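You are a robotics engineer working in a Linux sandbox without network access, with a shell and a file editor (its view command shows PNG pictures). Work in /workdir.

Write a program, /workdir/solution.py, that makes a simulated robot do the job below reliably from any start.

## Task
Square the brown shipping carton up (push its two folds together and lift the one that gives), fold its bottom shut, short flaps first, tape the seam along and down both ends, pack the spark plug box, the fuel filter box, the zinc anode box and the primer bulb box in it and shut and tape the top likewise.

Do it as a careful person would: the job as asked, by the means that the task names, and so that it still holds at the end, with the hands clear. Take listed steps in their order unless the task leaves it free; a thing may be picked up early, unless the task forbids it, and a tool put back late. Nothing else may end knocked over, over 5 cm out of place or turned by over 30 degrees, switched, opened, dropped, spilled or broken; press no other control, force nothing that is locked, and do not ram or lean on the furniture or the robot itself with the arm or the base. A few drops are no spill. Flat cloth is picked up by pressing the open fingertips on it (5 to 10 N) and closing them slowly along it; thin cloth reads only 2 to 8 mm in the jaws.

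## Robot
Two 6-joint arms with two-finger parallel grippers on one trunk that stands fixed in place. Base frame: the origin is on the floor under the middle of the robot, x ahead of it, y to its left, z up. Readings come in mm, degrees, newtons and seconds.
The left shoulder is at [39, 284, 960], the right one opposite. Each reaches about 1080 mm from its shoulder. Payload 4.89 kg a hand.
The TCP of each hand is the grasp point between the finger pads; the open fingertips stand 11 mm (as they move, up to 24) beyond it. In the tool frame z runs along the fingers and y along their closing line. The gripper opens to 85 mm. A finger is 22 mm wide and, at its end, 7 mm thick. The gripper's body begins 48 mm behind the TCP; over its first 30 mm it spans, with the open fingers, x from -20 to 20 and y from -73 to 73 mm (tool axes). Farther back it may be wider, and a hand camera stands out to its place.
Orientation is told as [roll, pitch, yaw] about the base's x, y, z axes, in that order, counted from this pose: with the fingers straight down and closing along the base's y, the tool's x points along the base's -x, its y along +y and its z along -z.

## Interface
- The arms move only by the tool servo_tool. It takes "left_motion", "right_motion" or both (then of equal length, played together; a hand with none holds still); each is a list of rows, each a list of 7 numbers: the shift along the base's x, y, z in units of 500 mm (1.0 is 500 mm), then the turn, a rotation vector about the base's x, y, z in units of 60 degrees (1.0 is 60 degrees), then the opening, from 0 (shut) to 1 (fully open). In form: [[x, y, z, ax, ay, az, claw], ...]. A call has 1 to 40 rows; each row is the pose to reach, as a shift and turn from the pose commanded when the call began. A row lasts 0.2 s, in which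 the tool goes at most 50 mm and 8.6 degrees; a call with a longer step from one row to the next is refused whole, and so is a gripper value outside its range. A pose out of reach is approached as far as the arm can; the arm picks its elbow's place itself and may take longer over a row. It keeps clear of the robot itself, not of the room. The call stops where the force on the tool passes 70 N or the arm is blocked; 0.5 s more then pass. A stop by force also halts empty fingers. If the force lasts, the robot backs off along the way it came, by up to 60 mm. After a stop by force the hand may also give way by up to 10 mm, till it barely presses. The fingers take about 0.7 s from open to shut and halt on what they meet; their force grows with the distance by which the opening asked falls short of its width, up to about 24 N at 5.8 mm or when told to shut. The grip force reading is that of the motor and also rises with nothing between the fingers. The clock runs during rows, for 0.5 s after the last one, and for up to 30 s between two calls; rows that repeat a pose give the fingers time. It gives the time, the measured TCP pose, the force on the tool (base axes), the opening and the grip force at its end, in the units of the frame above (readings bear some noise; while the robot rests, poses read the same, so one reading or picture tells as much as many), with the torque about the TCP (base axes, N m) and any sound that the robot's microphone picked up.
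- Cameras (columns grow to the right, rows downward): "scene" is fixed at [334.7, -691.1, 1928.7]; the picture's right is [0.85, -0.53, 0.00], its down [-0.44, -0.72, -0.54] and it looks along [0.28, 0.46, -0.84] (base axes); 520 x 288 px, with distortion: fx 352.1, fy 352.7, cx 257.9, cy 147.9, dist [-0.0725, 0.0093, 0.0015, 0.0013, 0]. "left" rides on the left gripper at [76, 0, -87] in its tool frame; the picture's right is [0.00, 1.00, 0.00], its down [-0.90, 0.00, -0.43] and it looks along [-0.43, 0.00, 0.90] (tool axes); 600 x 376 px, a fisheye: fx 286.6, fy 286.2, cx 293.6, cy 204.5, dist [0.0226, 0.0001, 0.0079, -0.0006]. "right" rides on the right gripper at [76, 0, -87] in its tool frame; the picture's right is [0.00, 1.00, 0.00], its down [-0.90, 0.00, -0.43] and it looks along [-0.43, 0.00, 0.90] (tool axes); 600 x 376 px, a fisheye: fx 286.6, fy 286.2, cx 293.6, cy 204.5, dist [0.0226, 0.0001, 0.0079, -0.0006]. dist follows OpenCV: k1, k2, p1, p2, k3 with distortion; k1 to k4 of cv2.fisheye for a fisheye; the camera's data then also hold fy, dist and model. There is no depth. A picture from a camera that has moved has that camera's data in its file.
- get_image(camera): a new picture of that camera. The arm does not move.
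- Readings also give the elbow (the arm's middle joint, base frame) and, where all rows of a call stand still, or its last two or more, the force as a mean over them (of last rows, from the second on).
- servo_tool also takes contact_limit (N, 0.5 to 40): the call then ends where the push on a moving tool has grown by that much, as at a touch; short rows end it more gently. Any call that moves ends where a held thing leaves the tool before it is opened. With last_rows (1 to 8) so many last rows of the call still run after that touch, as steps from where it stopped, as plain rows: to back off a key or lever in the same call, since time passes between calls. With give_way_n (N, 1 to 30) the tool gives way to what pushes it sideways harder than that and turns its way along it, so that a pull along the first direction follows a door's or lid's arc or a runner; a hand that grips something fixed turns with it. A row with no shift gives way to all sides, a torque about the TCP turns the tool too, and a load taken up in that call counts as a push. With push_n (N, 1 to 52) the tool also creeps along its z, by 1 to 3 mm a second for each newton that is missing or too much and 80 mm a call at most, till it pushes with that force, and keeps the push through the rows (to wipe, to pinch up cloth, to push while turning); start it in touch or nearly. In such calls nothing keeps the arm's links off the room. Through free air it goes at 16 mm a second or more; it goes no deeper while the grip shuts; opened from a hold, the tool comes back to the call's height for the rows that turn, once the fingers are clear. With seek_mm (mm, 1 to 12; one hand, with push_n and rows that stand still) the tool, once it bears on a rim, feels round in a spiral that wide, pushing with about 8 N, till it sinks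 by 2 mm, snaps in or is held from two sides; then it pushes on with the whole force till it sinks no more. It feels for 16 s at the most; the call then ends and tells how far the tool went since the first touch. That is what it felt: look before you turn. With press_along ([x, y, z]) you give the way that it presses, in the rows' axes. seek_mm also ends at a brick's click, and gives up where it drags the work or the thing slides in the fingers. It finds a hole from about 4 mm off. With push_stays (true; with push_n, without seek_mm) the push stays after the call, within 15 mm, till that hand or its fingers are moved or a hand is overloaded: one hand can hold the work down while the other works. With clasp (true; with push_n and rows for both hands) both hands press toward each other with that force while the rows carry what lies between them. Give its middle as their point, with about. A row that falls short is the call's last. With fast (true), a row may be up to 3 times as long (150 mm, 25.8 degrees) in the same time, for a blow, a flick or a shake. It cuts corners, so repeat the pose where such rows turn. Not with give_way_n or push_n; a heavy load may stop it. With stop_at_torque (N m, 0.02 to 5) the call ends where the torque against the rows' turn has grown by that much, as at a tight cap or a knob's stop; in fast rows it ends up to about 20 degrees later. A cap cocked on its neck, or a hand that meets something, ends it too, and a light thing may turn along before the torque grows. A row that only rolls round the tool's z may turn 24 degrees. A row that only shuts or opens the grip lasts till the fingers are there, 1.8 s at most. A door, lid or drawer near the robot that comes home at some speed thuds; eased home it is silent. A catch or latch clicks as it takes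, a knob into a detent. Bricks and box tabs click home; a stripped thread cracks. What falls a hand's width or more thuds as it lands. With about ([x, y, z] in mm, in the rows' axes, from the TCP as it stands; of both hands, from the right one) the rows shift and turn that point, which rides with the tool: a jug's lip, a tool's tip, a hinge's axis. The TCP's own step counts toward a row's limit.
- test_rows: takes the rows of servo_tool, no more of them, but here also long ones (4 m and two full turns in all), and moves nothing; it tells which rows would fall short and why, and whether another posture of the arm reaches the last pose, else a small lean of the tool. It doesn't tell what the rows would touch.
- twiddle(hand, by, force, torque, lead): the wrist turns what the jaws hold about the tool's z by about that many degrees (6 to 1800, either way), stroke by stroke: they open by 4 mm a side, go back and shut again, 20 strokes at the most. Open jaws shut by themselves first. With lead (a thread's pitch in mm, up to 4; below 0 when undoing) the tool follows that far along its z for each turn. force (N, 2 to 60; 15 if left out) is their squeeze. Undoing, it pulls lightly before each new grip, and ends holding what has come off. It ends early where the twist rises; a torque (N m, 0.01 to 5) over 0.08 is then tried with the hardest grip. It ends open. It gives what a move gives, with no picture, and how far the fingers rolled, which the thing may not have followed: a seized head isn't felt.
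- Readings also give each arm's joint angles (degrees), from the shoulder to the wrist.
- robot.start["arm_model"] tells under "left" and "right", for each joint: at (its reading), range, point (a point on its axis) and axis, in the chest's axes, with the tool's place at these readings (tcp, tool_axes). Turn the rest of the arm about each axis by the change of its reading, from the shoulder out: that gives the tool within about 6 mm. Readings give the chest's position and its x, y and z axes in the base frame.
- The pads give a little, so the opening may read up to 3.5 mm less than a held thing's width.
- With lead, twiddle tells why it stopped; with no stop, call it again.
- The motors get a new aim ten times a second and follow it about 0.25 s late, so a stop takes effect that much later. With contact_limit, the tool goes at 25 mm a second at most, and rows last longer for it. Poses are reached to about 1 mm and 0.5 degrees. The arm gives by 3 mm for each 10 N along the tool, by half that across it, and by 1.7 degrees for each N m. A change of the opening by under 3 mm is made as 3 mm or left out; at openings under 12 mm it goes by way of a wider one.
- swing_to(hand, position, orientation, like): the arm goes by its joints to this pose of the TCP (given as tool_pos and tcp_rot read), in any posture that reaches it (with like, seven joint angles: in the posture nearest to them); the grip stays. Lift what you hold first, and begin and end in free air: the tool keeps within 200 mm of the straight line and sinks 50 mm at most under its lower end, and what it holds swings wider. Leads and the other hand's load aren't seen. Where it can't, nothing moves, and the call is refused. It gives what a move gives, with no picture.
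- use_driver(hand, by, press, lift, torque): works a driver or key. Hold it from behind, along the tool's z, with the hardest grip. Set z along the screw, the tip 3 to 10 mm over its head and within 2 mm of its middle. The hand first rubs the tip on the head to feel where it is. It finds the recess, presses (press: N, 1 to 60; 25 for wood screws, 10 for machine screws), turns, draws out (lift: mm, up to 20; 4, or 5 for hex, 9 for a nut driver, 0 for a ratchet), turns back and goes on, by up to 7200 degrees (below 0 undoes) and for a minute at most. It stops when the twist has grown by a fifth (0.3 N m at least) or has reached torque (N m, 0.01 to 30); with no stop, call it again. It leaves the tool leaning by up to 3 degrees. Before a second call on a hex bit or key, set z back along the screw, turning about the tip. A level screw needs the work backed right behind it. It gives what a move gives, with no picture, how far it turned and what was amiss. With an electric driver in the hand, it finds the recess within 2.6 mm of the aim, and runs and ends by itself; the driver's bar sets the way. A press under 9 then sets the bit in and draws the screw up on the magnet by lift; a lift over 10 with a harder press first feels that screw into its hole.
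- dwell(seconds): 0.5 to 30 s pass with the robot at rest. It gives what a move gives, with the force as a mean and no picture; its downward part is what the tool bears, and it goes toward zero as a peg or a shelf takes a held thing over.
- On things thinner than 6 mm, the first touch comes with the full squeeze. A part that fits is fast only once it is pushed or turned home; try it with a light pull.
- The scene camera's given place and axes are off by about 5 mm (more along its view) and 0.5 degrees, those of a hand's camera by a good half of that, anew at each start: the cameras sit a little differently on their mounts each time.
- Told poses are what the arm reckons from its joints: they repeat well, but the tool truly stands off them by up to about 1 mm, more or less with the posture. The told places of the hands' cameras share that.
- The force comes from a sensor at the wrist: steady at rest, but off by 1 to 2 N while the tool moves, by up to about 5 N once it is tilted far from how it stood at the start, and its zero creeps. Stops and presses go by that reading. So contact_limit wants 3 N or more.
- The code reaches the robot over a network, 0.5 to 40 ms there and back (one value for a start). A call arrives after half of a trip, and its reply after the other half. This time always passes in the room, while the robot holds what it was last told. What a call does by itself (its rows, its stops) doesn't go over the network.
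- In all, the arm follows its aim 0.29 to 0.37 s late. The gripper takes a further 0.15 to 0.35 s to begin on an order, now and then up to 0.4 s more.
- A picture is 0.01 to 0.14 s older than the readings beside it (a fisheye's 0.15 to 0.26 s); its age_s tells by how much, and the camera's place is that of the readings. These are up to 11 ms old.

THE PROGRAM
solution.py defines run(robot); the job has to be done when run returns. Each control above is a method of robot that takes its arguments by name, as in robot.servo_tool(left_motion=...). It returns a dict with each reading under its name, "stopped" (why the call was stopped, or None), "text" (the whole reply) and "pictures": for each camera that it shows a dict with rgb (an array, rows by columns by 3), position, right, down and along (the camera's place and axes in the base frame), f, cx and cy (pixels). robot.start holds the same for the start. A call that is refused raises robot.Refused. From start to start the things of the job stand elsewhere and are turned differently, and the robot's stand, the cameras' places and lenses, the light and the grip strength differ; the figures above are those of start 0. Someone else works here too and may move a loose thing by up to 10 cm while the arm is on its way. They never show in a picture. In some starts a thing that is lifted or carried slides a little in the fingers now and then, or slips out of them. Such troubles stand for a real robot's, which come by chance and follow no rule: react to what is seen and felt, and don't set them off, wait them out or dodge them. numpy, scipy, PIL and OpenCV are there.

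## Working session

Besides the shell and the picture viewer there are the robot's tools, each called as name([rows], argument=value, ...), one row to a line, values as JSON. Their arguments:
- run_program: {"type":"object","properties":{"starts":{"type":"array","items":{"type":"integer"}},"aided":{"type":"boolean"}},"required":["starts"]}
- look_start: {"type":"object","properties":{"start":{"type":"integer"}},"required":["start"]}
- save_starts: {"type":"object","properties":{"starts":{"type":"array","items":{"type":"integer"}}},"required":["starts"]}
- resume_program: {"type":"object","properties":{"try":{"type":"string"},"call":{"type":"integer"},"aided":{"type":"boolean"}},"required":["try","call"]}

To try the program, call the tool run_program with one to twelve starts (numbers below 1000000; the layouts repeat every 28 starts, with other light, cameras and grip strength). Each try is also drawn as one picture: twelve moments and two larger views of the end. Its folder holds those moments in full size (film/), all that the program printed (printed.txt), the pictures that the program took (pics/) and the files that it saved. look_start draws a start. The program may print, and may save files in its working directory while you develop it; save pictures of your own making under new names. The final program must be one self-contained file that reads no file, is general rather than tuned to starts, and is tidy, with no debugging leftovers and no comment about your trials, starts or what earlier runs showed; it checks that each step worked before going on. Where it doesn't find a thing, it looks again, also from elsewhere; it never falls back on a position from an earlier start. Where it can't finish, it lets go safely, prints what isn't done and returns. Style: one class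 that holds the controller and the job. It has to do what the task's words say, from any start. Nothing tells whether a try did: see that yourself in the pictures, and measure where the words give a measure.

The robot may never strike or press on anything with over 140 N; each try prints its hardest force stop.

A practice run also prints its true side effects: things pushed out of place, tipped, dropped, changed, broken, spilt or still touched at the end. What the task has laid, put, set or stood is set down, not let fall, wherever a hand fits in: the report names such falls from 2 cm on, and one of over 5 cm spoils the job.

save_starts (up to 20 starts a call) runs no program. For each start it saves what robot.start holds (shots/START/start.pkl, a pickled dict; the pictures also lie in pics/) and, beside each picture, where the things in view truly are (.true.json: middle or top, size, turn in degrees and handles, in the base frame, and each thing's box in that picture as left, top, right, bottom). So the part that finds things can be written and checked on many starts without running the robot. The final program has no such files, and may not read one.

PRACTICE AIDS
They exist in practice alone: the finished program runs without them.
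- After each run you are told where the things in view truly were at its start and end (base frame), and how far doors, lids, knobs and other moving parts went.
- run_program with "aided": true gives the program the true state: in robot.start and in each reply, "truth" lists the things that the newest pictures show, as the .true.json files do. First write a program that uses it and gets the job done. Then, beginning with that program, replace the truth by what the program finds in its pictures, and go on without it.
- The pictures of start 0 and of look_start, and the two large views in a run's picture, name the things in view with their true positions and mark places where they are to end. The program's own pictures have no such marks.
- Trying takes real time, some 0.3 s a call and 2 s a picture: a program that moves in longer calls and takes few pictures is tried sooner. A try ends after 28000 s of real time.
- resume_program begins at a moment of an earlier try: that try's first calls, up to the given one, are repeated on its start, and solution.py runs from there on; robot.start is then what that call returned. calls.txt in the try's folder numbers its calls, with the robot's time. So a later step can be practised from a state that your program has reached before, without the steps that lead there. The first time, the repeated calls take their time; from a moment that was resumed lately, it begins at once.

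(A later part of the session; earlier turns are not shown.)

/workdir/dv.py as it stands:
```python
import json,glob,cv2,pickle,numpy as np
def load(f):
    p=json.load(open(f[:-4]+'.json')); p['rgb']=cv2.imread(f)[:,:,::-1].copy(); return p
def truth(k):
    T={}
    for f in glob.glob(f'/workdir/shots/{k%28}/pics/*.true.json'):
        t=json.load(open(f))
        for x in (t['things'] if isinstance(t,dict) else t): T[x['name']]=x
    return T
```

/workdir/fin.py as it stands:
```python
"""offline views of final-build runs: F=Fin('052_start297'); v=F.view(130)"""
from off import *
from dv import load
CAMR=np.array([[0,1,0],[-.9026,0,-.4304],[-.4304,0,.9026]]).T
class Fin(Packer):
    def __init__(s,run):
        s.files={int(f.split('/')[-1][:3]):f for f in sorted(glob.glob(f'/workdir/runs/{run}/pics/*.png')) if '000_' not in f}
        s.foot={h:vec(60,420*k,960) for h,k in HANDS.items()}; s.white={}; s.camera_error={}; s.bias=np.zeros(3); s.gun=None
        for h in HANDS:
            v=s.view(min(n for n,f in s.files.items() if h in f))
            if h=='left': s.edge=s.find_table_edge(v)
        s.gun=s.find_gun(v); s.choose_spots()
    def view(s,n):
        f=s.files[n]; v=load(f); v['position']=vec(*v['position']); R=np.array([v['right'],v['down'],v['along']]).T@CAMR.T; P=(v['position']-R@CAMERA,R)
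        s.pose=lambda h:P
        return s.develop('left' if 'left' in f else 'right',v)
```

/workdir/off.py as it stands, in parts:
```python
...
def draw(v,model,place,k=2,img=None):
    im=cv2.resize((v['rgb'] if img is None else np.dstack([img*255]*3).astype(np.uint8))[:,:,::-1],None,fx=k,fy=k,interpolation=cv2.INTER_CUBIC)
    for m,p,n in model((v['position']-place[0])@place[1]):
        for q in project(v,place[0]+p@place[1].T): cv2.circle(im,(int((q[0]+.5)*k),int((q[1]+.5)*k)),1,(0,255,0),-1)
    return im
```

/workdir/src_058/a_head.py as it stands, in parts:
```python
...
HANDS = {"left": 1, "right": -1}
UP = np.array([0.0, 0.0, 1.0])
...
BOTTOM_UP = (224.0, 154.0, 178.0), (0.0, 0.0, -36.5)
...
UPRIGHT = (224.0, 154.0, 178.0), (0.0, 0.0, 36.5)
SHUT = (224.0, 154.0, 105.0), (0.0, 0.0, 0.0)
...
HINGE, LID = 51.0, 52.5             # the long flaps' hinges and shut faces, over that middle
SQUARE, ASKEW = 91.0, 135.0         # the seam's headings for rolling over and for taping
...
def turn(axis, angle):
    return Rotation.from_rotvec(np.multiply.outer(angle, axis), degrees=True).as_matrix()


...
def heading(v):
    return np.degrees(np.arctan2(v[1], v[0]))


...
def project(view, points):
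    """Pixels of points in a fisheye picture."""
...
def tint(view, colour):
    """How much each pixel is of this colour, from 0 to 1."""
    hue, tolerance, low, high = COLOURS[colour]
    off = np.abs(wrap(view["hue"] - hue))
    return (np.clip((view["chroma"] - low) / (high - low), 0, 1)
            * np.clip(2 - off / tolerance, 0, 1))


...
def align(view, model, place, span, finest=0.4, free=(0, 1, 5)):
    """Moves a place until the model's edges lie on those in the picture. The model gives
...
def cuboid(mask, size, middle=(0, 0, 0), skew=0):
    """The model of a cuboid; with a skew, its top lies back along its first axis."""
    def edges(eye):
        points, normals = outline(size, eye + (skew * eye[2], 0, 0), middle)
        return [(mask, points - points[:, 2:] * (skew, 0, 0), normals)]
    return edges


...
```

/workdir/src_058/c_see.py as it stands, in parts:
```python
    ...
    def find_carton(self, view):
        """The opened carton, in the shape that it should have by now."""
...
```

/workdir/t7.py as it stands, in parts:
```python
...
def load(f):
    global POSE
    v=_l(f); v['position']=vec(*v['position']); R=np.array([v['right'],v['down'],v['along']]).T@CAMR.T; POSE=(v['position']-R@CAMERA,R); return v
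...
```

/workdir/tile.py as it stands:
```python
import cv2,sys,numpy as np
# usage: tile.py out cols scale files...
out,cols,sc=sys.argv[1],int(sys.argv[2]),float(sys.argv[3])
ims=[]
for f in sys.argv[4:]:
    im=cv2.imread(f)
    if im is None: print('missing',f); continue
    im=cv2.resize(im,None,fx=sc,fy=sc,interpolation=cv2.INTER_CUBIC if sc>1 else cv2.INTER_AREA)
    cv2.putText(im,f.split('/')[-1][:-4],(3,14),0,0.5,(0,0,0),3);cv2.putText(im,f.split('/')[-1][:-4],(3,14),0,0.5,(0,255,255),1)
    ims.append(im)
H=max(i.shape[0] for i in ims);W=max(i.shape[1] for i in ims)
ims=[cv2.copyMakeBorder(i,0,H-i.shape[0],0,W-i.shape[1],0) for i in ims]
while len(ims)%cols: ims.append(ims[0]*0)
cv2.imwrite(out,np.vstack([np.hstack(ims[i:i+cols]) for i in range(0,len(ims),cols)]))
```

View /workdir/runs/059_start430/film.png

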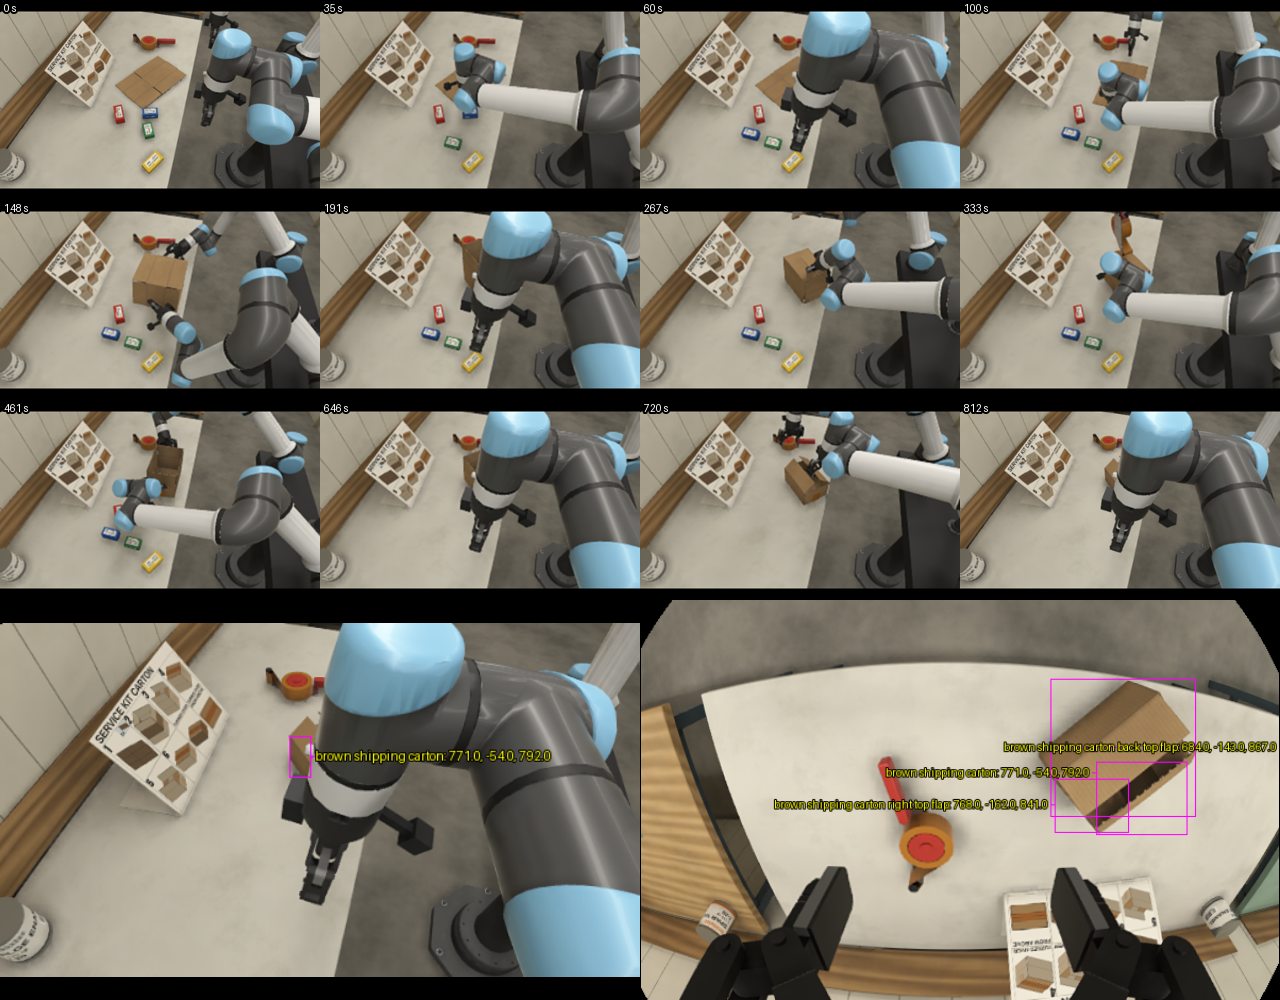

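```bash
cd /workdir && ls runs/059_start430/pics | grep png | tr '\n' ' '; cd runs/059_start430/pics && python3 /workdir/tile.py /workdir/o.png 3 0.8 206_left.png 207_right.png 216_left.png 217_right.png $(ls *.png | tail -8); cat /workdir/off.py
```

```text
000_left.png 000_right.png 000_scene.png 002_left.png 003_right.png 006_right.png 007_left.png 009_left.png 023_left.png 026_left.png 039_left.png 043_right.png 045_right.png 061_right.png 064_right.png 066_right.png 087_right.png 098_right.png 109_right.png 141_right.png 143_right.png 157_left.png 168_left.png 170_left.png 173_left.png 206_left.png 207_right.png 216_left.png 217_right.png 219_right.png 229_right.png 238_right.png 247_right.png 250_left.png 263_right.png 266_left.png 279_right.png 283_left.png 296_right.png 299_left.png 312_right.png 321_right.png 350_right.png 361_left.png 363_right.png 374_left.png 376_right.png 388_left.png 390_right.png """offline helper: from off import *; s,v,T=view('032',80)"""
import glob,pickle,numpy as np
exec(''.join(open(f).read() for f in sorted(glob.glob('/workdir/src/*.py'))))
np.set_printoptions(precision=1,suppress=True,linewidth=200)
CAL={}
def view(run,n):
    v,pose,held,carton,shape,gun,edge,white,aside,T=pickle.load(open(glob.glob(f'/workdir/runs/{run}*/v{n:03d}.pkl')[0],'rb'))[:10]
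    s=Packer.__new__(Packer); s.pose=lambda h:pose; s.held,s.carton,s.shape,s.gun,s.edge,s.white,s.camera_error=held,carton,shape,gun,edge,white,{h:e for h,e in aside.items() if np.ndim(e)}; s.camera_error.update(CAL); s.bias=np.zeros(3)
    hand='left' if np.any([abs(0)]) else None
    line=[l for l in open(glob.glob(f'/workdir/runs/{run}*/log.txt')[0]) if l.startswith(f'{n} PIC')][0]
    return s,s.develop('left' if "'left'" in line else 'right',v),T
def draw(v,model,place,k=2,img=None):
    im=cv2.resize((v['rgb'] if img is None else np.dstack([img*255]*3).astype(np.uint8))[:,:,::-1],None,fx=k,fy=k,interpolation=cv2.INTER_CUBIC)
    for m,p,n in model((v['position']-place[0])@place[1]):
        for q in project(v,place[0]+p@place[1].T): cv2.circle(im,(int((q[0]+.5)*k),int((q[1]+.5)*k)),1,(0,255,0),-1)
    return im
```

View /workdir/o.png

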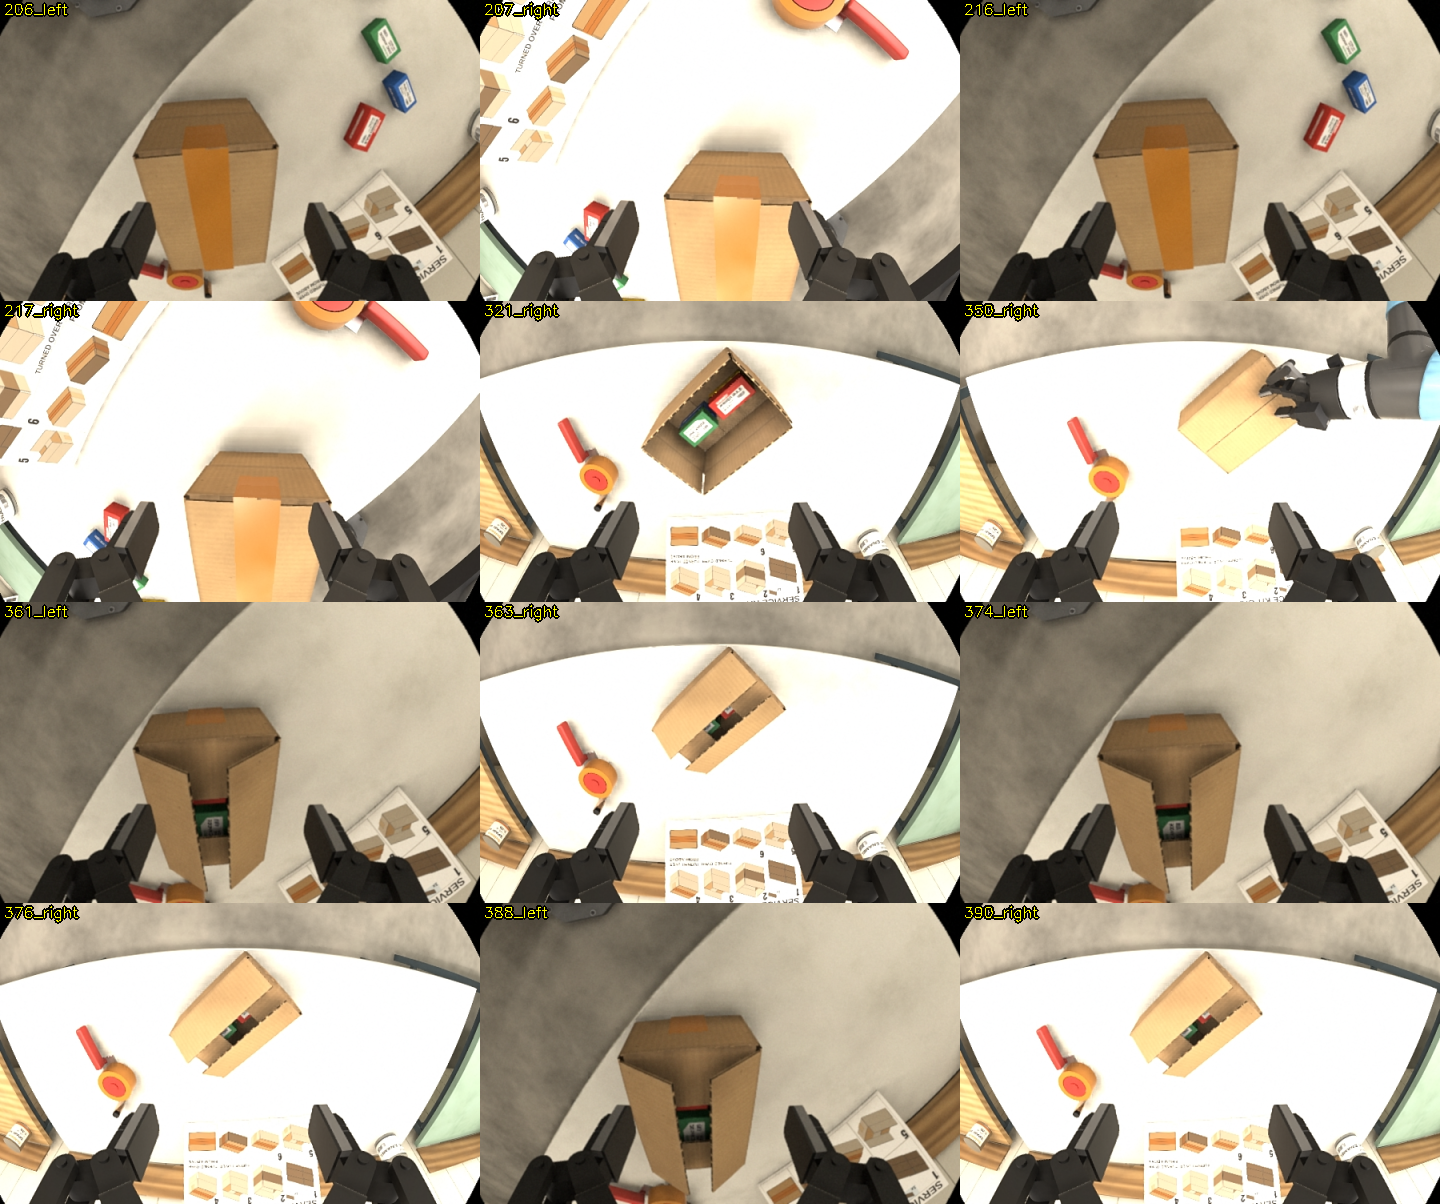

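```bash
cd /workdir && cat > t30.py <<'E'
from fin import *
s=Fin('059_start430')
print(s.white, s.spots)
for n,shape in ((350,SHUT),(321,UPRIGHT),(363,SHUT),(376,SHUT),(390,SHUT),(207,BOTTOM_UP),(217,BOTTOM_UP),(143,BOTTOM_UP),(219,BOTTOM_UP)):
    v=s.view(n); s.shape=shape; s.carton=(s.spots[ASKEW]+(shape[0][2]/2-shape[1][2])*UP,turn(UP,ASKEW))
    r=s.find_carton(v); p,f=align(v,cuboid(tint(v,'brown'),*shape),s.carton,30)
    print(n,None if r is None else (r[0],heading(r[1][:,0])),s.carton[0],p[0],f)
    if n in(350,207):
        cv2.imwrite(f'o{n}.png',np.hstack([draw(v,cuboid(tint(v,'brown'),*shape),p,1),draw(v,cuboid(tint(v,'brown'),*shape),p,1,tint(v,'brown'))]))
        for u,w in((0,40),(-80,40),(-80,-40),(0,-40),(-80,0)):
            q=project(v,p[0]+p[1]@(u,w,LID)).astype(int); print('  ',u,w,v['rgb'][q[1],q[0]],v['hue'][q[1],q[0]],v['chroma'][q[1],q[0]])
cv2.imwrite('o.png',np.vstack([cv2.imread('o350.png'),cv2.imread('o207.png')]))
E
python3 t30.py
```

```text
{'left': array([115.3, 108.6,  95.2]), 'right': array([198.1, 187.9, 169.8])} {91.0: array([ 725., -141.,  740.]), 135.0: array([ 725., -115.,  740.])}
350 None [ 725.  -115.   792.5] [ 725.3 -113.2  792.5] 0.49038461538461536
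   0 40 [255 235 160] 84.37332327535674 0.28398702311079227
   -80 40 [253 246 169] 90.0 0.25936150131986124
   -80 -40 [254 251 173] 90.0 0.2567275948196253
   0 -40 [255 253 175] 90.00001082726108 0.25425518058762997
   -80 0 [254 229 160] 80.77134706931622 0.2831863760180996
321 (array([ 726.3, -113.8,  792.5]), np.float64(134.69714925781955)) [ 725.  -115.   792.5] [ 726.3 -113.8  792.5] 0.9915254237288136
363 (array([ 718.4, -107. ,  792.5]), np.float64(134.6550307349416)) [ 725.  -115.   792.5] [ 718.4 -107.   792.5] 0.8942307692307693
376 (array([ 718. , -107.5,  792.5]), np.float64(134.59336570427917)) [ 725.  -115.   792.5] [ 718.  -107.5  792.5] 0.8846153846153846
390 (array([ 718.4, -107.2,  792.5]), np.float64(134.52868396708072)) [ 725.  -115.   792.5] [ 718.4 -107.2  792.5] 0.8846153846153846
207 (array([ 720.5, -111.2,  865.5]), np.float64(136.6744149900044)) [ 725.  -115.   865.5] [ 720.5 -111.2  865.5] 0.9222222222222223
   0 40 [255 217 148] 72.53881396041126 0.33300618488375816
   -80 40 [255 207 142] 65.7994722283548 0.3669666957206977
   -80 -40 [255 212 145] 68.77086532545474 0.34954462376135087
   0 -40 [255 216 146] 71.00848187385232 0.3468042382349732
   -80 0 [255 194 111] 68.37680834914823 0.5713884210503538
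217 (array([ 720.7, -111.1,  865.5]), np.float64(136.34330186706578)) [ 725.  -115.   865.5] [ 720.7 -111.1  865.5] 0.9222222222222223
143 None [ 725.  -115.   865.5] [ 719.2 -111.2  865.5] 0.6779661016949152
219 (array([ 725.4, -113.6,  865.5]), np.float64(136.1176753018689)) [ 725.  -115.   865.5] [ 725.4 -113.6  865.5] 0.8728813559322034
```

View /workdir/o.png

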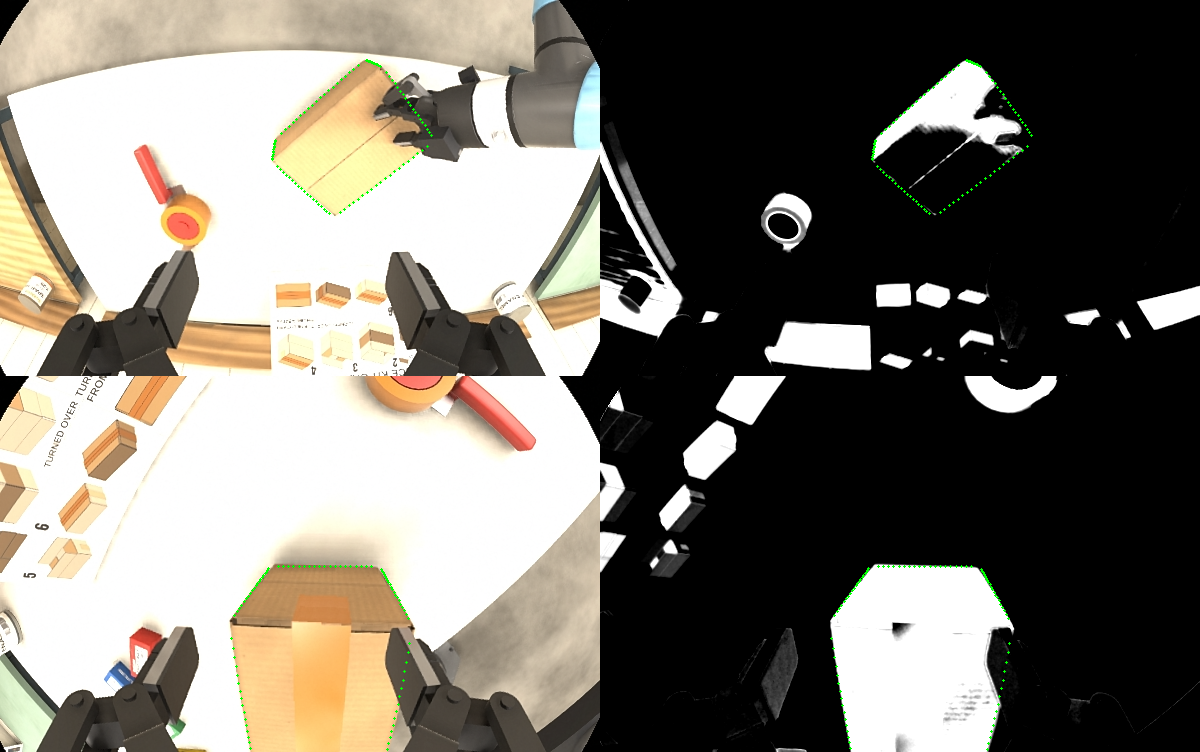

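```bash
cd /workdir && cat > t31.py <<'E'
from fin import *
import os
for d in sorted(glob.glob('runs/05[29]_*/')):
    r=os.path.basename(d[:-1]); s=Fin(r)
    cl={h:max((cv2.imread(f)[...,2]>250).mean() for n,f in s.files.items() if h in f) for h in HANDS}
    print(r,{h:(int(w[1]),round(cl[h],2)) for h,w in s.white.items()})
E
python3 t31.py; ls runs/059_start422/pics | grep png | tr '\n' ' '; sed -n 185,250p runs/059_start422/calls.txt | tr '\n' ';'
```

```text
052_start290 {'left': (114, np.float64(0.16)), 'right': (127, np.float64(0.36))}
052_start291 {'left': (121, np.float64(0.12)), 'right': (119, np.float64(0.0))}
052_start292 {'left': (128, np.float64(0.07)), 'right': (137, np.float64(0.51))}
052_start294 {'left': (138, np.float64(0.15)), 'right': (116, np.float64(0.58))}
052_start295 {'left': (120, np.float64(0.25)), 'right': (121, np.float64(0.08))}
052_start296 {'left': (88, np.float64(0.0)), 'right': (115, np.float64(0.0))}
052_start297 {'left': (109, np.float64(0.0)), 'right': (117, np.float64(0.03))}
052_start298 {'left': (111, np.float64(0.0)), 'right': (108, np.float64(0.0))}
052_start299 {'left': (111, np.float64(0.02)), 'right': (113, np.float64(0.0))}
052_start302 {'left': (124, np.float64(0.0)), 'right': (119, np.float64(0.33))}
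052_start304 {'left': (105, np.float64(0.02)), 'right': (99, np.float64(0.02))}
052_start305 {'left': (109, np.float64(0.03)), 'right': (135, np.float64(0.29))}
059_start420 {'left': (102, np.float64(0.01)), 'right': (106, np.float64(0.0))}
059_start421 {'left': (99, np.float64(0.01)), 'right': (119, np.float64(0.02))}
059_start422 {'left': (131, np.float64(0.29)), 'right': (97, np.float64(0.04))}
059_start423 {'left': (117, np.float64(0.02)), 'right': (122, np.float64(0.0))}
059_start424 {'left': (95, np.float64(0.0)), 'right': (123, np.float64(0.05))}
059_start425 {'left': (109, np.float64(0.01)), 'right': (130, np.float64(0.67))}
059_start426 {'left': (136, np.float64(0.04)), 'right': (116, np.float64(0.0))}
059_start427 {'left': (99, np.float64(0.01)), 'right': (119, np.float64(0.0))}
059_start428 {'left': (111, np.float64(0.02)), 'right': (134, np.float64(0.61))}
059_start429 {'left': (122, np.float64(0.11)), 'right': (130, np.float64(0.0))}
059_start430 {'left': (108, np.float64(0.06)), 'right': (187, np.float64(0.72))}
059_start431 {'left': (116, np.float64(0.02)), 'right': (127, np.float64(0.03))}
000_left.png 000_right.png 000_scene.png 002_left.png 003_right.png 006_left.png 019_left.png 022_left.png 035_left.png 039_right.png 055_right.png 077_right.png 088_right.png 098_right.png 130_right.png 133_right.png 146_left.png 156_left.png 159_left.png 162_left.png 196_left.png 197_right.png 200_right.png 211_right.png 222_right.png 234_right.png 243_right.png 252_right.png 261_right.png 264_left.png 277_right.png 280_left.png 293_right.png 296_left.png 309_right.png 312_left.png 325_right.png 333_right.png 364_right.png 366_right.png 379_left.png 388_left.png 391_left.png 393_left.png 427_left.png 428_right.png 185 435.0 s servo_tool;186 442.6 s servo_tool;187 443.9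 s servo_tool;188 445.7 s servo_tool;189 451.3 s servo_tool;190 452.6 s servo_tool;191 454.4 s servo_tool;192 458.1 s servo_tool;193 460.5 s servo_tool;194 460.5 s get_image;195 465.9 s servo_tool;196 473.4 s servo_tool;197 475.4 s servo_tool;198 478.3 s servo_tool;199 480.0 s servo_tool;200 483.1 s servo_tool;201 487.3 s servo_tool;202 487.3 s get_image;203 491.9 s servo_tool;204 499.4 s servo_tool;205 501.5 s servo_tool;206 506.7 s servo_tool;207 508.5 s servo_tool;208 511.5 s servo_tool;209 515.4 s servo_tool;210 515.4 s get_image;211 520.0 s servo_tool;212 527.5 s servo_tool;213 529.5 s servo_tool;214 535.0 s servo_tool;215 536.6 s servo_tool;216 539.8 s servo_tool;217 543.6 s servo_tool;218 543.6 s get_image;219 546.2 s servo_tool;220 549.5 s servo_tool;221 549.5 s get_image;222 550.6 s servo_tool;223 553.7 s servo_tool;224 555.9 s servo_tool;225 557.4 s servo_tool;226 561.2 s servo_tool;227 569.2 s servo_tool;228 571.2 s servo_tool;229 572.9 s servo_tool;230 575.0 s servo_tool;231 576.3 s servo_tool;232 579.9 s servo_tool;233 579.9 s get_image;234 582.5 s servo_tool;235 586.1 s servo_tool;236 586.1 s get_image;237 587.3 s servo_tool;238 590.5 s servo_tool;239 592.4 s servo_tool;240 593.8 s servo_tool;241 597.5 s servo_tool;242 605.7 s servo_tool;243 607.6 s servo_tool;244 609.0 s servo_tool;245 611.3 s servo_tool;246 612.5 s servo_tool;247 616.1 s servo_tool;248 616.1 s get_image;249 618.7 s servo_tool;250 621.7 s servo_tool;
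```

View /workdir/runs/059_start422/film.png

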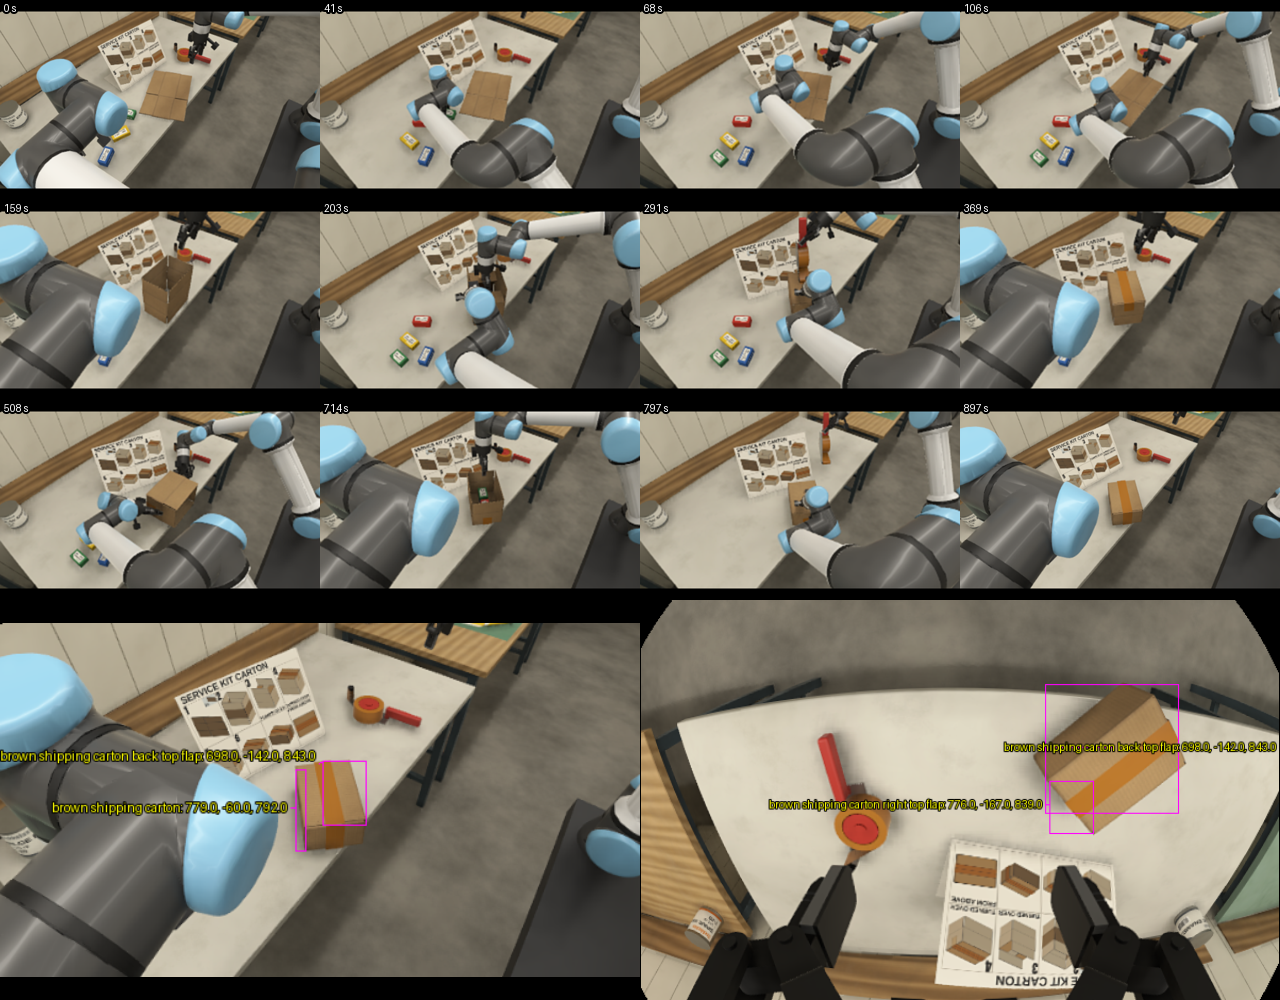

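```bash
cd /workdir && cat > t30.py <<'E'
from fin import *
s=Fin('059_start422')
print(s.white, s.spots, s.edge)
ims=[]
for n in (133,197,200,211,222,234):
    shape=BOTTOM_UP
    v=s.view(n); s.shape=shape; s.carton=(s.spots[ASKEW]+(shape[0][2]/2-shape[1][2])*UP,turn(UP,ASKEW))
    r=s.find_carton(v); p,f=align(v,cuboid(tint(v,'brown'),*shape),s.carton,30)
    print(n,None if r is None else (r[0],heading(r[1][:,0])),s.carton[0],p[0],f)
    ims.append(draw(v,cuboid(tint(v,'brown'),*shape),r or p,1))
cv2.imwrite('o.png',np.vstack([np.hstack(ims[i:i+2]) for i in (0,2,4)]))
E
python3 t30.py; grep -n get_image runs/059_start422/calls.txt | sed -n 18,30p | tr '\n' ';'; sed -n 160,186p runs/059_start422/calls.txt | tr '\n' ';'; grep -A12 'turn the carton back' runs/058_start27/log.txt | cut -c1-150
```

```text
{'left': array([137.4, 131.6, 119.3]), 'right': array([104.6,  97.2,  88. ])} {91.0: array([ 725., -141.,  740.]), 135.0: array([ 725., -115.,  740.])} 628.0
133 None [ 725.  -115.   865.5] [ 723.9 -107.6  865.5] 0.3220338983050847
197 (array([ 722. , -113.4,  865.5]), np.float64(135.6042830715123)) [ 725.  -115.   865.5] [ 722.  -113.4  865.5] 0.9230769230769231
200 (array([ 720.1, -114.2,  865.5]), np.float64(135.393213101251)) [ 725.  -115.   865.5] [ 720.1 -114.2  865.5] 0.8898305084745762
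211 (array([ 720.2, -113.9,  865.5]), np.float64(135.39741638208923)) [ 725.  -115.   865.5] [ 720.2 -113.9  865.5] 0.940677966101695
222 (array([ 720.2, -113.8,  865.5]), np.float64(135.47665204705405)) [ 725.  -115.   865.5] [ 720.2 -113.8  865.5] 0.9661016949152542
234 (array([ 720.2, -114.1,  865.5]), np.float64(135.40979695474)) [ 725.  -115.   865.5] [ 720.2 -114.1  865.5] 0.9745762711864406
161:161 363.9 s get_image;162:162 364.0 s get_image;164:164 368.8 s get_image;174:174 398.8 s get_image;184:184 429.6 s get_image;194:194 460.5 s get_image;202:202 487.3 s get_image;210:210 515.4 s get_image;218:218 543.6 s get_image;221:221 549.5 s get_image;233:233 579.9 s get_image;236:236 586.1 s get_image;248:248 616.1 s get_image;160 363.9 s servo_tool;161 363.9 s get_image;162 364.0 s get_image;163 368.8 s servo_tool;164 368.8 s get_image;165 374.1 s servo_tool;166 380.8 s servo_tool;167 382.0 s servo_tool;168 383.9 s servo_tool;169 389.5 s servo_tool;170 390.7 s servo_tool;171 392.6 s servo_tool;172 396.4 s servo_tool;173 398.8 s servo_tool;174 398.8 s get_image;175 404.2 s servo_tool;176 411.6 s servo_tool;177 412.9 s servo_tool;178 414.7 s servo_tool;179 420.3 s servo_tool;180 421.6 s servo_tool;181 423.4 s servo_tool;182 427.2 s servo_tool;183 429.6 s servo_tool;184 429.6 s get_image;185 435.0 s servo_tool;186 442.6 s servo_tool;-- turn the carton back
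184 t416 locate_carton:899>travel:446 L 628,400,1183 F -0.8,0.4,-0.6 g85 R 636,-112,1184 F 0.7,-0.5,0.5 g85 | 668,-169,866 -44.0 90 W89 B90,90,90,90 T
185 PIC ['right'] locate_carton:901>search:633
   carton (array([ 721.9, -114.7,  865.5]), np.float64(136.4)) expected [ 718.  -112.8  865.5] 668,-169,866 -44.0 90 W89 B90,90,90,90 T0,-0,1,1
186 t421 carry:938>travel:446 L 536,-80,985 F -1.8,2.4,-1.1 g55 R 766,-298,986 F -2.6,1.2,0.2 g55 | 668,-169,866 -44.0 90 W89 B90,90,90,90 T0,-0,1,1  
187 t429 go:1424>carry:939 L 605,-7,845 F -1.6,2.5,-0.9 g55 R 834,-226,847 F -2.8,1.1,-0.4 g55 | 668,-169,866 -44.0 90 W89 B90,90,90,90 T0,-0,1,1  
188 t431 carry:942>sweep:920 L 623,-25,845 F -13.3,12.8,-2.2 g56 R 817,-210,849 F 8.7,-7.6,-0.8 g56 | 668,-170,867 -43.0 90 W89 B90,90,90,90 T0,-0,1,0
189 t434 carry:946>sweep:920 L 720,-7,854 F -2.0,17.0,-1.3 g56 R 724,-275,857 F 1.0,-14.0,1.7 g56 | 648,-141,877 -89.0 90 W89 B90,90,90,90 T0,-0,1,0  
190 t436 carry:949>lower:426 L 720,-7,845 F -0.7,4.4,1.0 g56 R 725,-276,848 F -1.4,-1.1,0.6 g56 | 649,-141,867 -89.0 90 W89 B90,90,90,90 T0,-0,1,1  ST
191 t439 carry:951>sweep:920 L 618,16,985 F 0.3,3.1,0.7 g55 R 624,-301,984 F -1.6,0.6,0.7 g55 | 648,-141,866 -89.0 90 W89 B90,90,90,90 T0,-0,1,1  
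192 t443 locate_carton:899>travel:446 L 627,400,1185 F 0.1,1.0,-0.9 g85 R 642,-140,1184 F 0.0,-0.1,0.9 g85 | 648,-141,866 -89.0 90 W89 B90,90,90,90 T0
193 PIC ['right'] locate_carton:901>search:633
   carton (array([ 726.4, -139.6,  865.5]), np.float64(91.6)) expected [ 725.  -141.   865.5] 648,-141,866 -89.0 90 W89 B90,90,90,90 T0,-0,1,1
```

View /workdir/o.png

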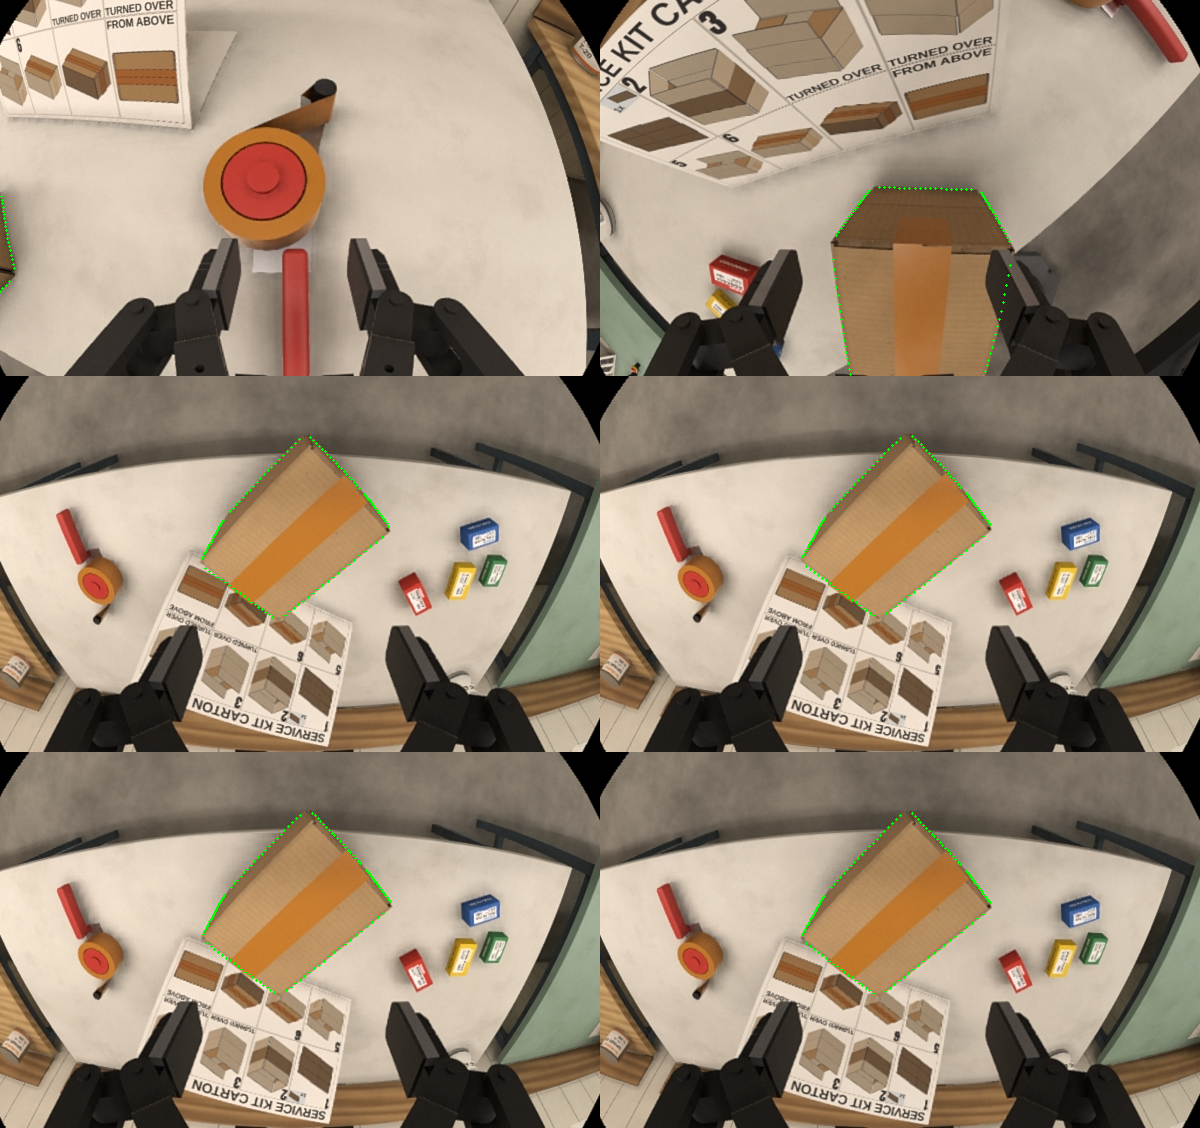

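```bash
cd /workdir && ls shots | wc -l && python3 - <<'E'
import json,glob,re
out={}
for d in glob.glob('shots/*/'):
    st=int(d.split('/')[1])
    for f in glob.glob(d+'**/*.true.json',recursive=True):
        t=json.load(open(f)); t=t['things'] if isinstance(t,dict) else t
        for x in t:
            if 'leaflet' in x['name']: out.setdefault(st%28,(st,x))
for k in sorted(out): print(k,{a:b for a,b in out[k][1].items() if a not in('box','name')})
E
cat > probe.py <<'E'
def run(robot):
    o = robot.start
    for h in ('left','right'): print(h, o[h+'_tool_pos'], o[h+'_tcp_rot'], o[h+'_ft_force'], o[h+'_moment'], o[h+'_elbow'])
    seen = {}
    for c in ('left','right','scene'):
        t = robot.get_image(camera=c)['truth']; t = t['things'] if isinstance(t, dict) else t
        seen.update({x['name']: x for x in t})
    print([(n, x.get('centre'), x.get('yaw'), x.get('tilt')) for n, x in seen.items() if 'flap' not in n and 'wall' not in n])
E
cp probe.py solution.py
```

```text
68
```

resume_program(try="059_start422", call=166, aided=true)

```text
start 422: the program ran to its end; ended at 381 s after 3 calls; force stops 0; side effects: none; picture: runs/060_start422/film.png
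truly, at the start (base frame, mm): brown shipping carton middle [740.0, -147.0, 742.0], turned -67.0 degrees; spark plug box middle [799.0, 163.0, 754.0], turned -113.0 degrees; brown shipping carton inside top [699.0, -165.0, 818.0], turned -67.0 degrees; fuel filter box middle [762.0, 292.0, 760.0], turned -69.0 degrees; zinc anode box middle [849.0, 45.0, 755.0], turned -157.0 degrees; primer bulb box middle [923.0, 169.0, 761.0], turned 35.0 degrees; brown shipping carton back bottom flap middle [718.0, -320.0, 751.0], turned to 0.0 degrees (shut 90.0, open 0.0); brown shipping carton back wall middle [799.0, -285.0, 751.0], turned to 178.0 degrees (shut 90.0, open 0.0); brown shipping carton front bottom flap middle [659.0, -182.0, 742.0], turned to 0.0 degrees (shut 90.0, open 0.0); brown shipping carton left bottom flap middle [648.0, -149.0, 748.0], turned to 0.0 degrees (shut 90.0, open 0.0); brown shipping carton left wall middle [726.0, -115.0, 748.0], turned to 2.0 degrees (shut 90.0, open 0.0); brown shipping carton back top flap middle [881.0, -250.0, 751.0], turned to 0.0 degrees (shut 90.0, open 0.0); brown shipping carton front top flap middle [822.0, -112.0, 742.0], turned to 0.0 degrees (shut 90.0, open 0.0); brown shipping carton left top flap middle [804.0, -81.0, 748.0], turned to 0.0 degrees (shut 90.0, open 0.0); red tape gun middle [841.0, -593.0, 769.0], turned 6.0 degrees; carton leaflet middle [1073.0, -277.0, 873.0], turned -96.0 degrees
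truly, at the end (base frame, mm): brown shipping carton middle [668.0, -169.0, 866.0], turned -44.0 degrees; spark plug box middle [891.0, 285.0, 754.0], turned 0.0 degrees; brown shipping carton inside top [721.0, -114.0, 911.0], turned -44.0 degrees; fuel filter box middle [762.0, 292.0, 760.0], turned -69.0 degrees; zinc anode box middle [861.0, 375.0, 755.0], turned 0.0 degrees; primer bulb box middle [923.0, 169.0, 761.0], turned 35.0 degrees; brown shipping carton right wall middle [802.0, -192.0, 866.0], turned to 89.2 degrees (shut 90.0, open 0.0); brown shipping carton left wall middle [642.0, -36.0, 866.0], turned to 89.2 degrees (shut 90.0, open 0.0); brown shipping carton right bottom flap middle [775.0, -165.0, 913.0], turned to 89.8 degrees (shut 90.0, open 0.0); brown shipping carton left bottom flap middle [669.0, -63.0, 913.0], turned to 89.8 degrees (shut 90.0, open 0.0); brown shipping carton left top flap middle [642.0, -36.0, 782.0], turned to 0.3 degrees (shut 90.0, open 0.0); brown shipping carton right top flap middle [802.0, -192.0, 782.0], turned to -0.0 degrees (shut 90.0, open 0.0); brown shipping carton front bottom flap middle [694.0, -141.0, 917.0], turned to 90.1 degrees (shut 90.0, open 0.0); brown shipping carton back bottom flap middle [750.0, -87.0, 917.0], turned to 90.1 degrees (shut 90.0, open 0.0); brown shipping carton back wall middle [776.0, -60.0, 866.0], turned to 90.8 degrees (shut 90.0, open 0.0); brown shipping carton front top flap middle [668.0, -168.0, 778.0], turned to 0.9 degrees (shut 90.0, open 0.0)
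truly, parts that move: brown shipping carton back bottom flap turns from 90 (shut) to 0 (open) degrees: 0 at the start, -0.3 to 90.3 on the way, 90.1 at the end; brown shipping carton back wall turns from 90 (shut) to 0 (open) degrees: 178 at the start, 45 to 178 on the way, 90.8 at the end; brown shipping carton front bottom flap turns from 90 (shut) to 0 (open) degrees: 0 at the start, 0 to 90.3 on the way, 90.1 at the end; brown shipping carton left bottom flap turns from 90 (shut) to 0 (open) degrees: 0 at the start, 0 to 93 on the way, 89.8 at the end; brown shipping carton left wall turns from 90 (shut) to 0 (open) degrees: 2 at the start, 2 to 135 on the way, 89.2 at the end; brown shipping carton back top flap turns from 90 (shut) to 0 (open) degrees: 0 at the start, -1.5 to 0.9 on the way, 0.8 at the end; brown shipping carton front top flap turns from 90 (shut) to 0 (open) degrees: 0 at the start, -0.2 to 2.7 on the way, 0.9 at the end; brown shipping carton left top flap turns from 90 (shut) to 0 (open) degrees: 0 at the start, 0 to 0.4 on the way, 0.3 at the end
left [594.5, -16.0, 870.0] [33.5, -35.0, -65.7] [-5.0, -0.1, 1.3] [0.11, -0.3, 0.16] [268.0, 282.0, 1303.9]
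right [820.2, -240.1, 871.1] [-33.2, -35.1, 155.8] [1.7, -0.1, -1.2] [0.18, 0.19, 0.2] [398.9, -464.9, 1213.2]
[('brown shipping carton', [668.0, -169.0, 866.0], -44.0, 90), ('spark plug box', [891.0, 285.0, 754.0], 0.0, 0), ('brown shipping carton inside', None, -44.0, None), ('fuel filter box', [762.0, 292.0, 760.0], -69.0, 0), ('zinc anode box', [861.0, 375.0, 755.0], 0.0, 0), ('primer bulb box', [923.0, 169.0, 761.0], 35.0, 0), ('carton leaflet', [1010.0, -200.0, 873.0], -118.0, 0), ('red tape gun', [843.0, -593.0, 769.0], 5.0, 0)]
```

```bash
cd /workdir/runs/059_start422/pics && python3 /workdir/tile.py /workdir/o.png 3 0.7 003_right.png 039_right.png 055_right.png 077_right.png 088_right.png 098_right.png 130_right.png 200_right.png 243_right.png 333_right.png 364_right.png 428_right.png; cd /workdir; ls shots/2 shots/2/pics; python3 -c "
import json,glob
for f in glob.glob('shots/2/**/*.true.json',recursive=True):
    t=json.load(open(f)); t=t['things'] if isinstance(t,dict) else t
    print(f,[x['name'] for x in t if 'shipping' not in x['name']])
"; grep -l leaflet runs/*/printed.txt runs/*/log.txt 2>/dev/null | head
```

```text
shots/2:
pics
start.pkl

shots/2/pics:
000_left.json
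000_left.png
000_left.true.json
000_right.json
000_right.png
000_right.true.json
000_scene.json
000_scene.png
000_scene.true.json
shots/2/pics/000_scene.true.json ['spark plug box', 'fuel filter box', 'zinc anode box', 'primer bulb box']
shots/2/pics/000_right.true.json ['spark plug box', 'fuel filter box', 'zinc anode box', 'primer bulb box']
shots/2/pics/000_left.true.json ['spark plug box', 'fuel filter box', 'zinc anode box', 'primer bulb box']
runs/004_start0/printed.txt
runs/016_start20/printed.txt
runs/023_start20/printed.txt
runs/060_start422/printed.txt
```

View /workdir/o.png

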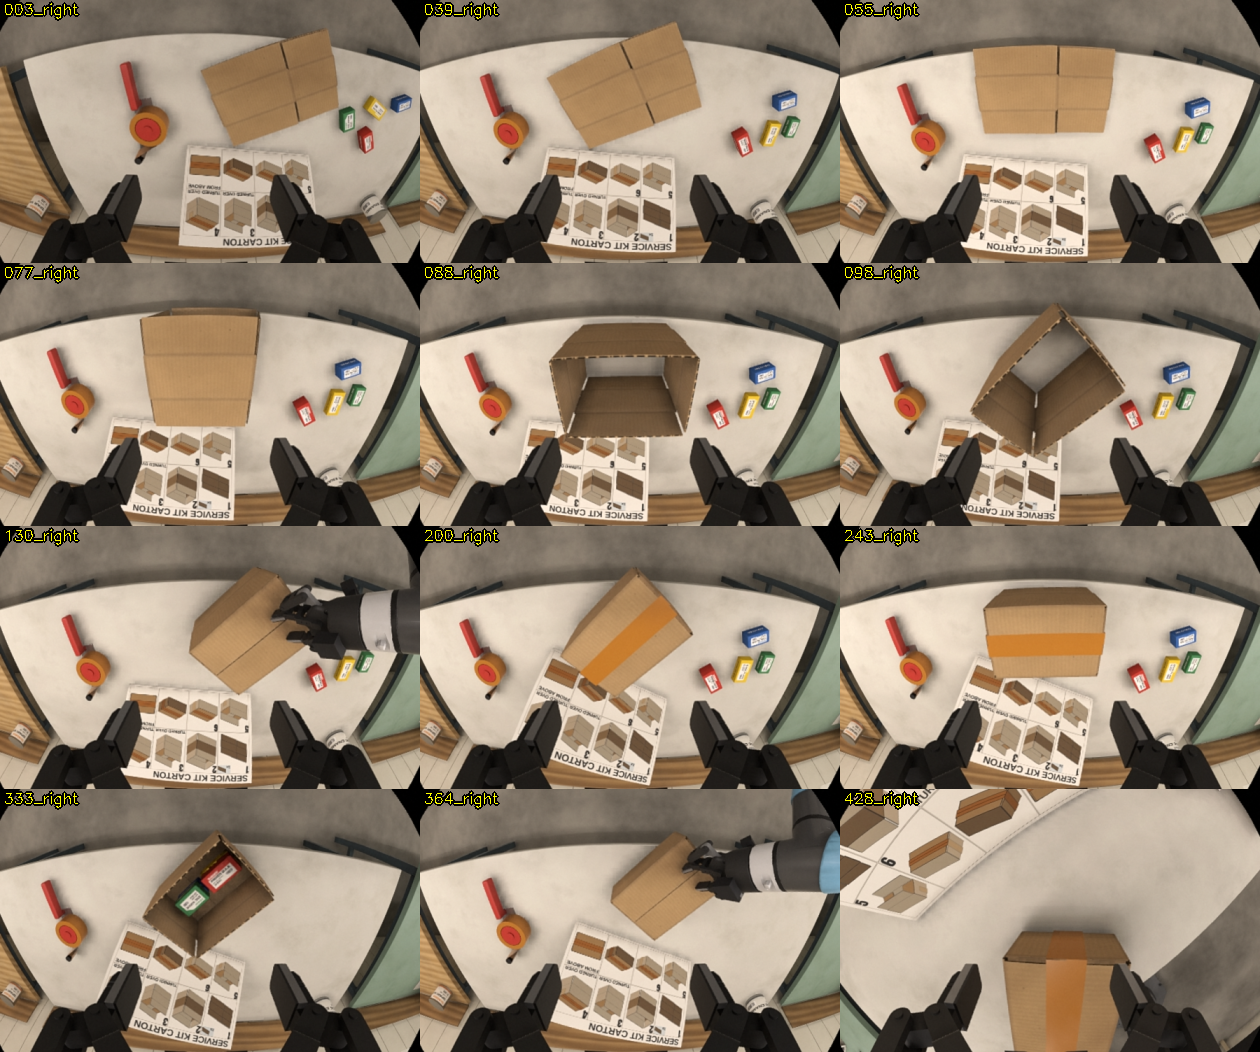

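```bash
cd /workdir/runs/059_start422/ && ls film; python3 /workdir/tile.py /workdir/o.png 3 0.8 pics/133_right.png pics/146_left.png pics/156_left.png pics/162_left.png pics/196_left.png pics/379_left.png $(ls film/* | sed -n '6,11p'); grep -n get_image calls.txt | sed -n 11,20p | tr '\n' ';'; grep -h -o '.\{0,30\}leaflet.\{0,200\}' /workdir/runs/004_start0/printed.txt | head -2
```

```text
00_0s.png
01_41s.png
02_68s.png
03_106s.png
04_159s.png
05_203s.png
06_291s.png
07_369s.png
08_508s.png
09_714s.png
10_797s.png
11_897s.png
74:74 185.0 s get_image;102:102 237.4 s get_image;104:104 243.6 s get_image;116:116 270.9 s get_image;125:125 284.3 s get_image;128:128 288.1 s get_image;130:130 290.6 s get_image;161:161 363.9 s get_image;162:162 364.0 s get_image;164:164 368.8 s get_image;  T carton leaflet {'centre': [1132.0, -149.0, 873.0], 'size': [420.0, 193.0, 265.0], 'yaw': -102.0, 'tilt': 0, 'foot_top_z': [740.0, 1005.0]}
```

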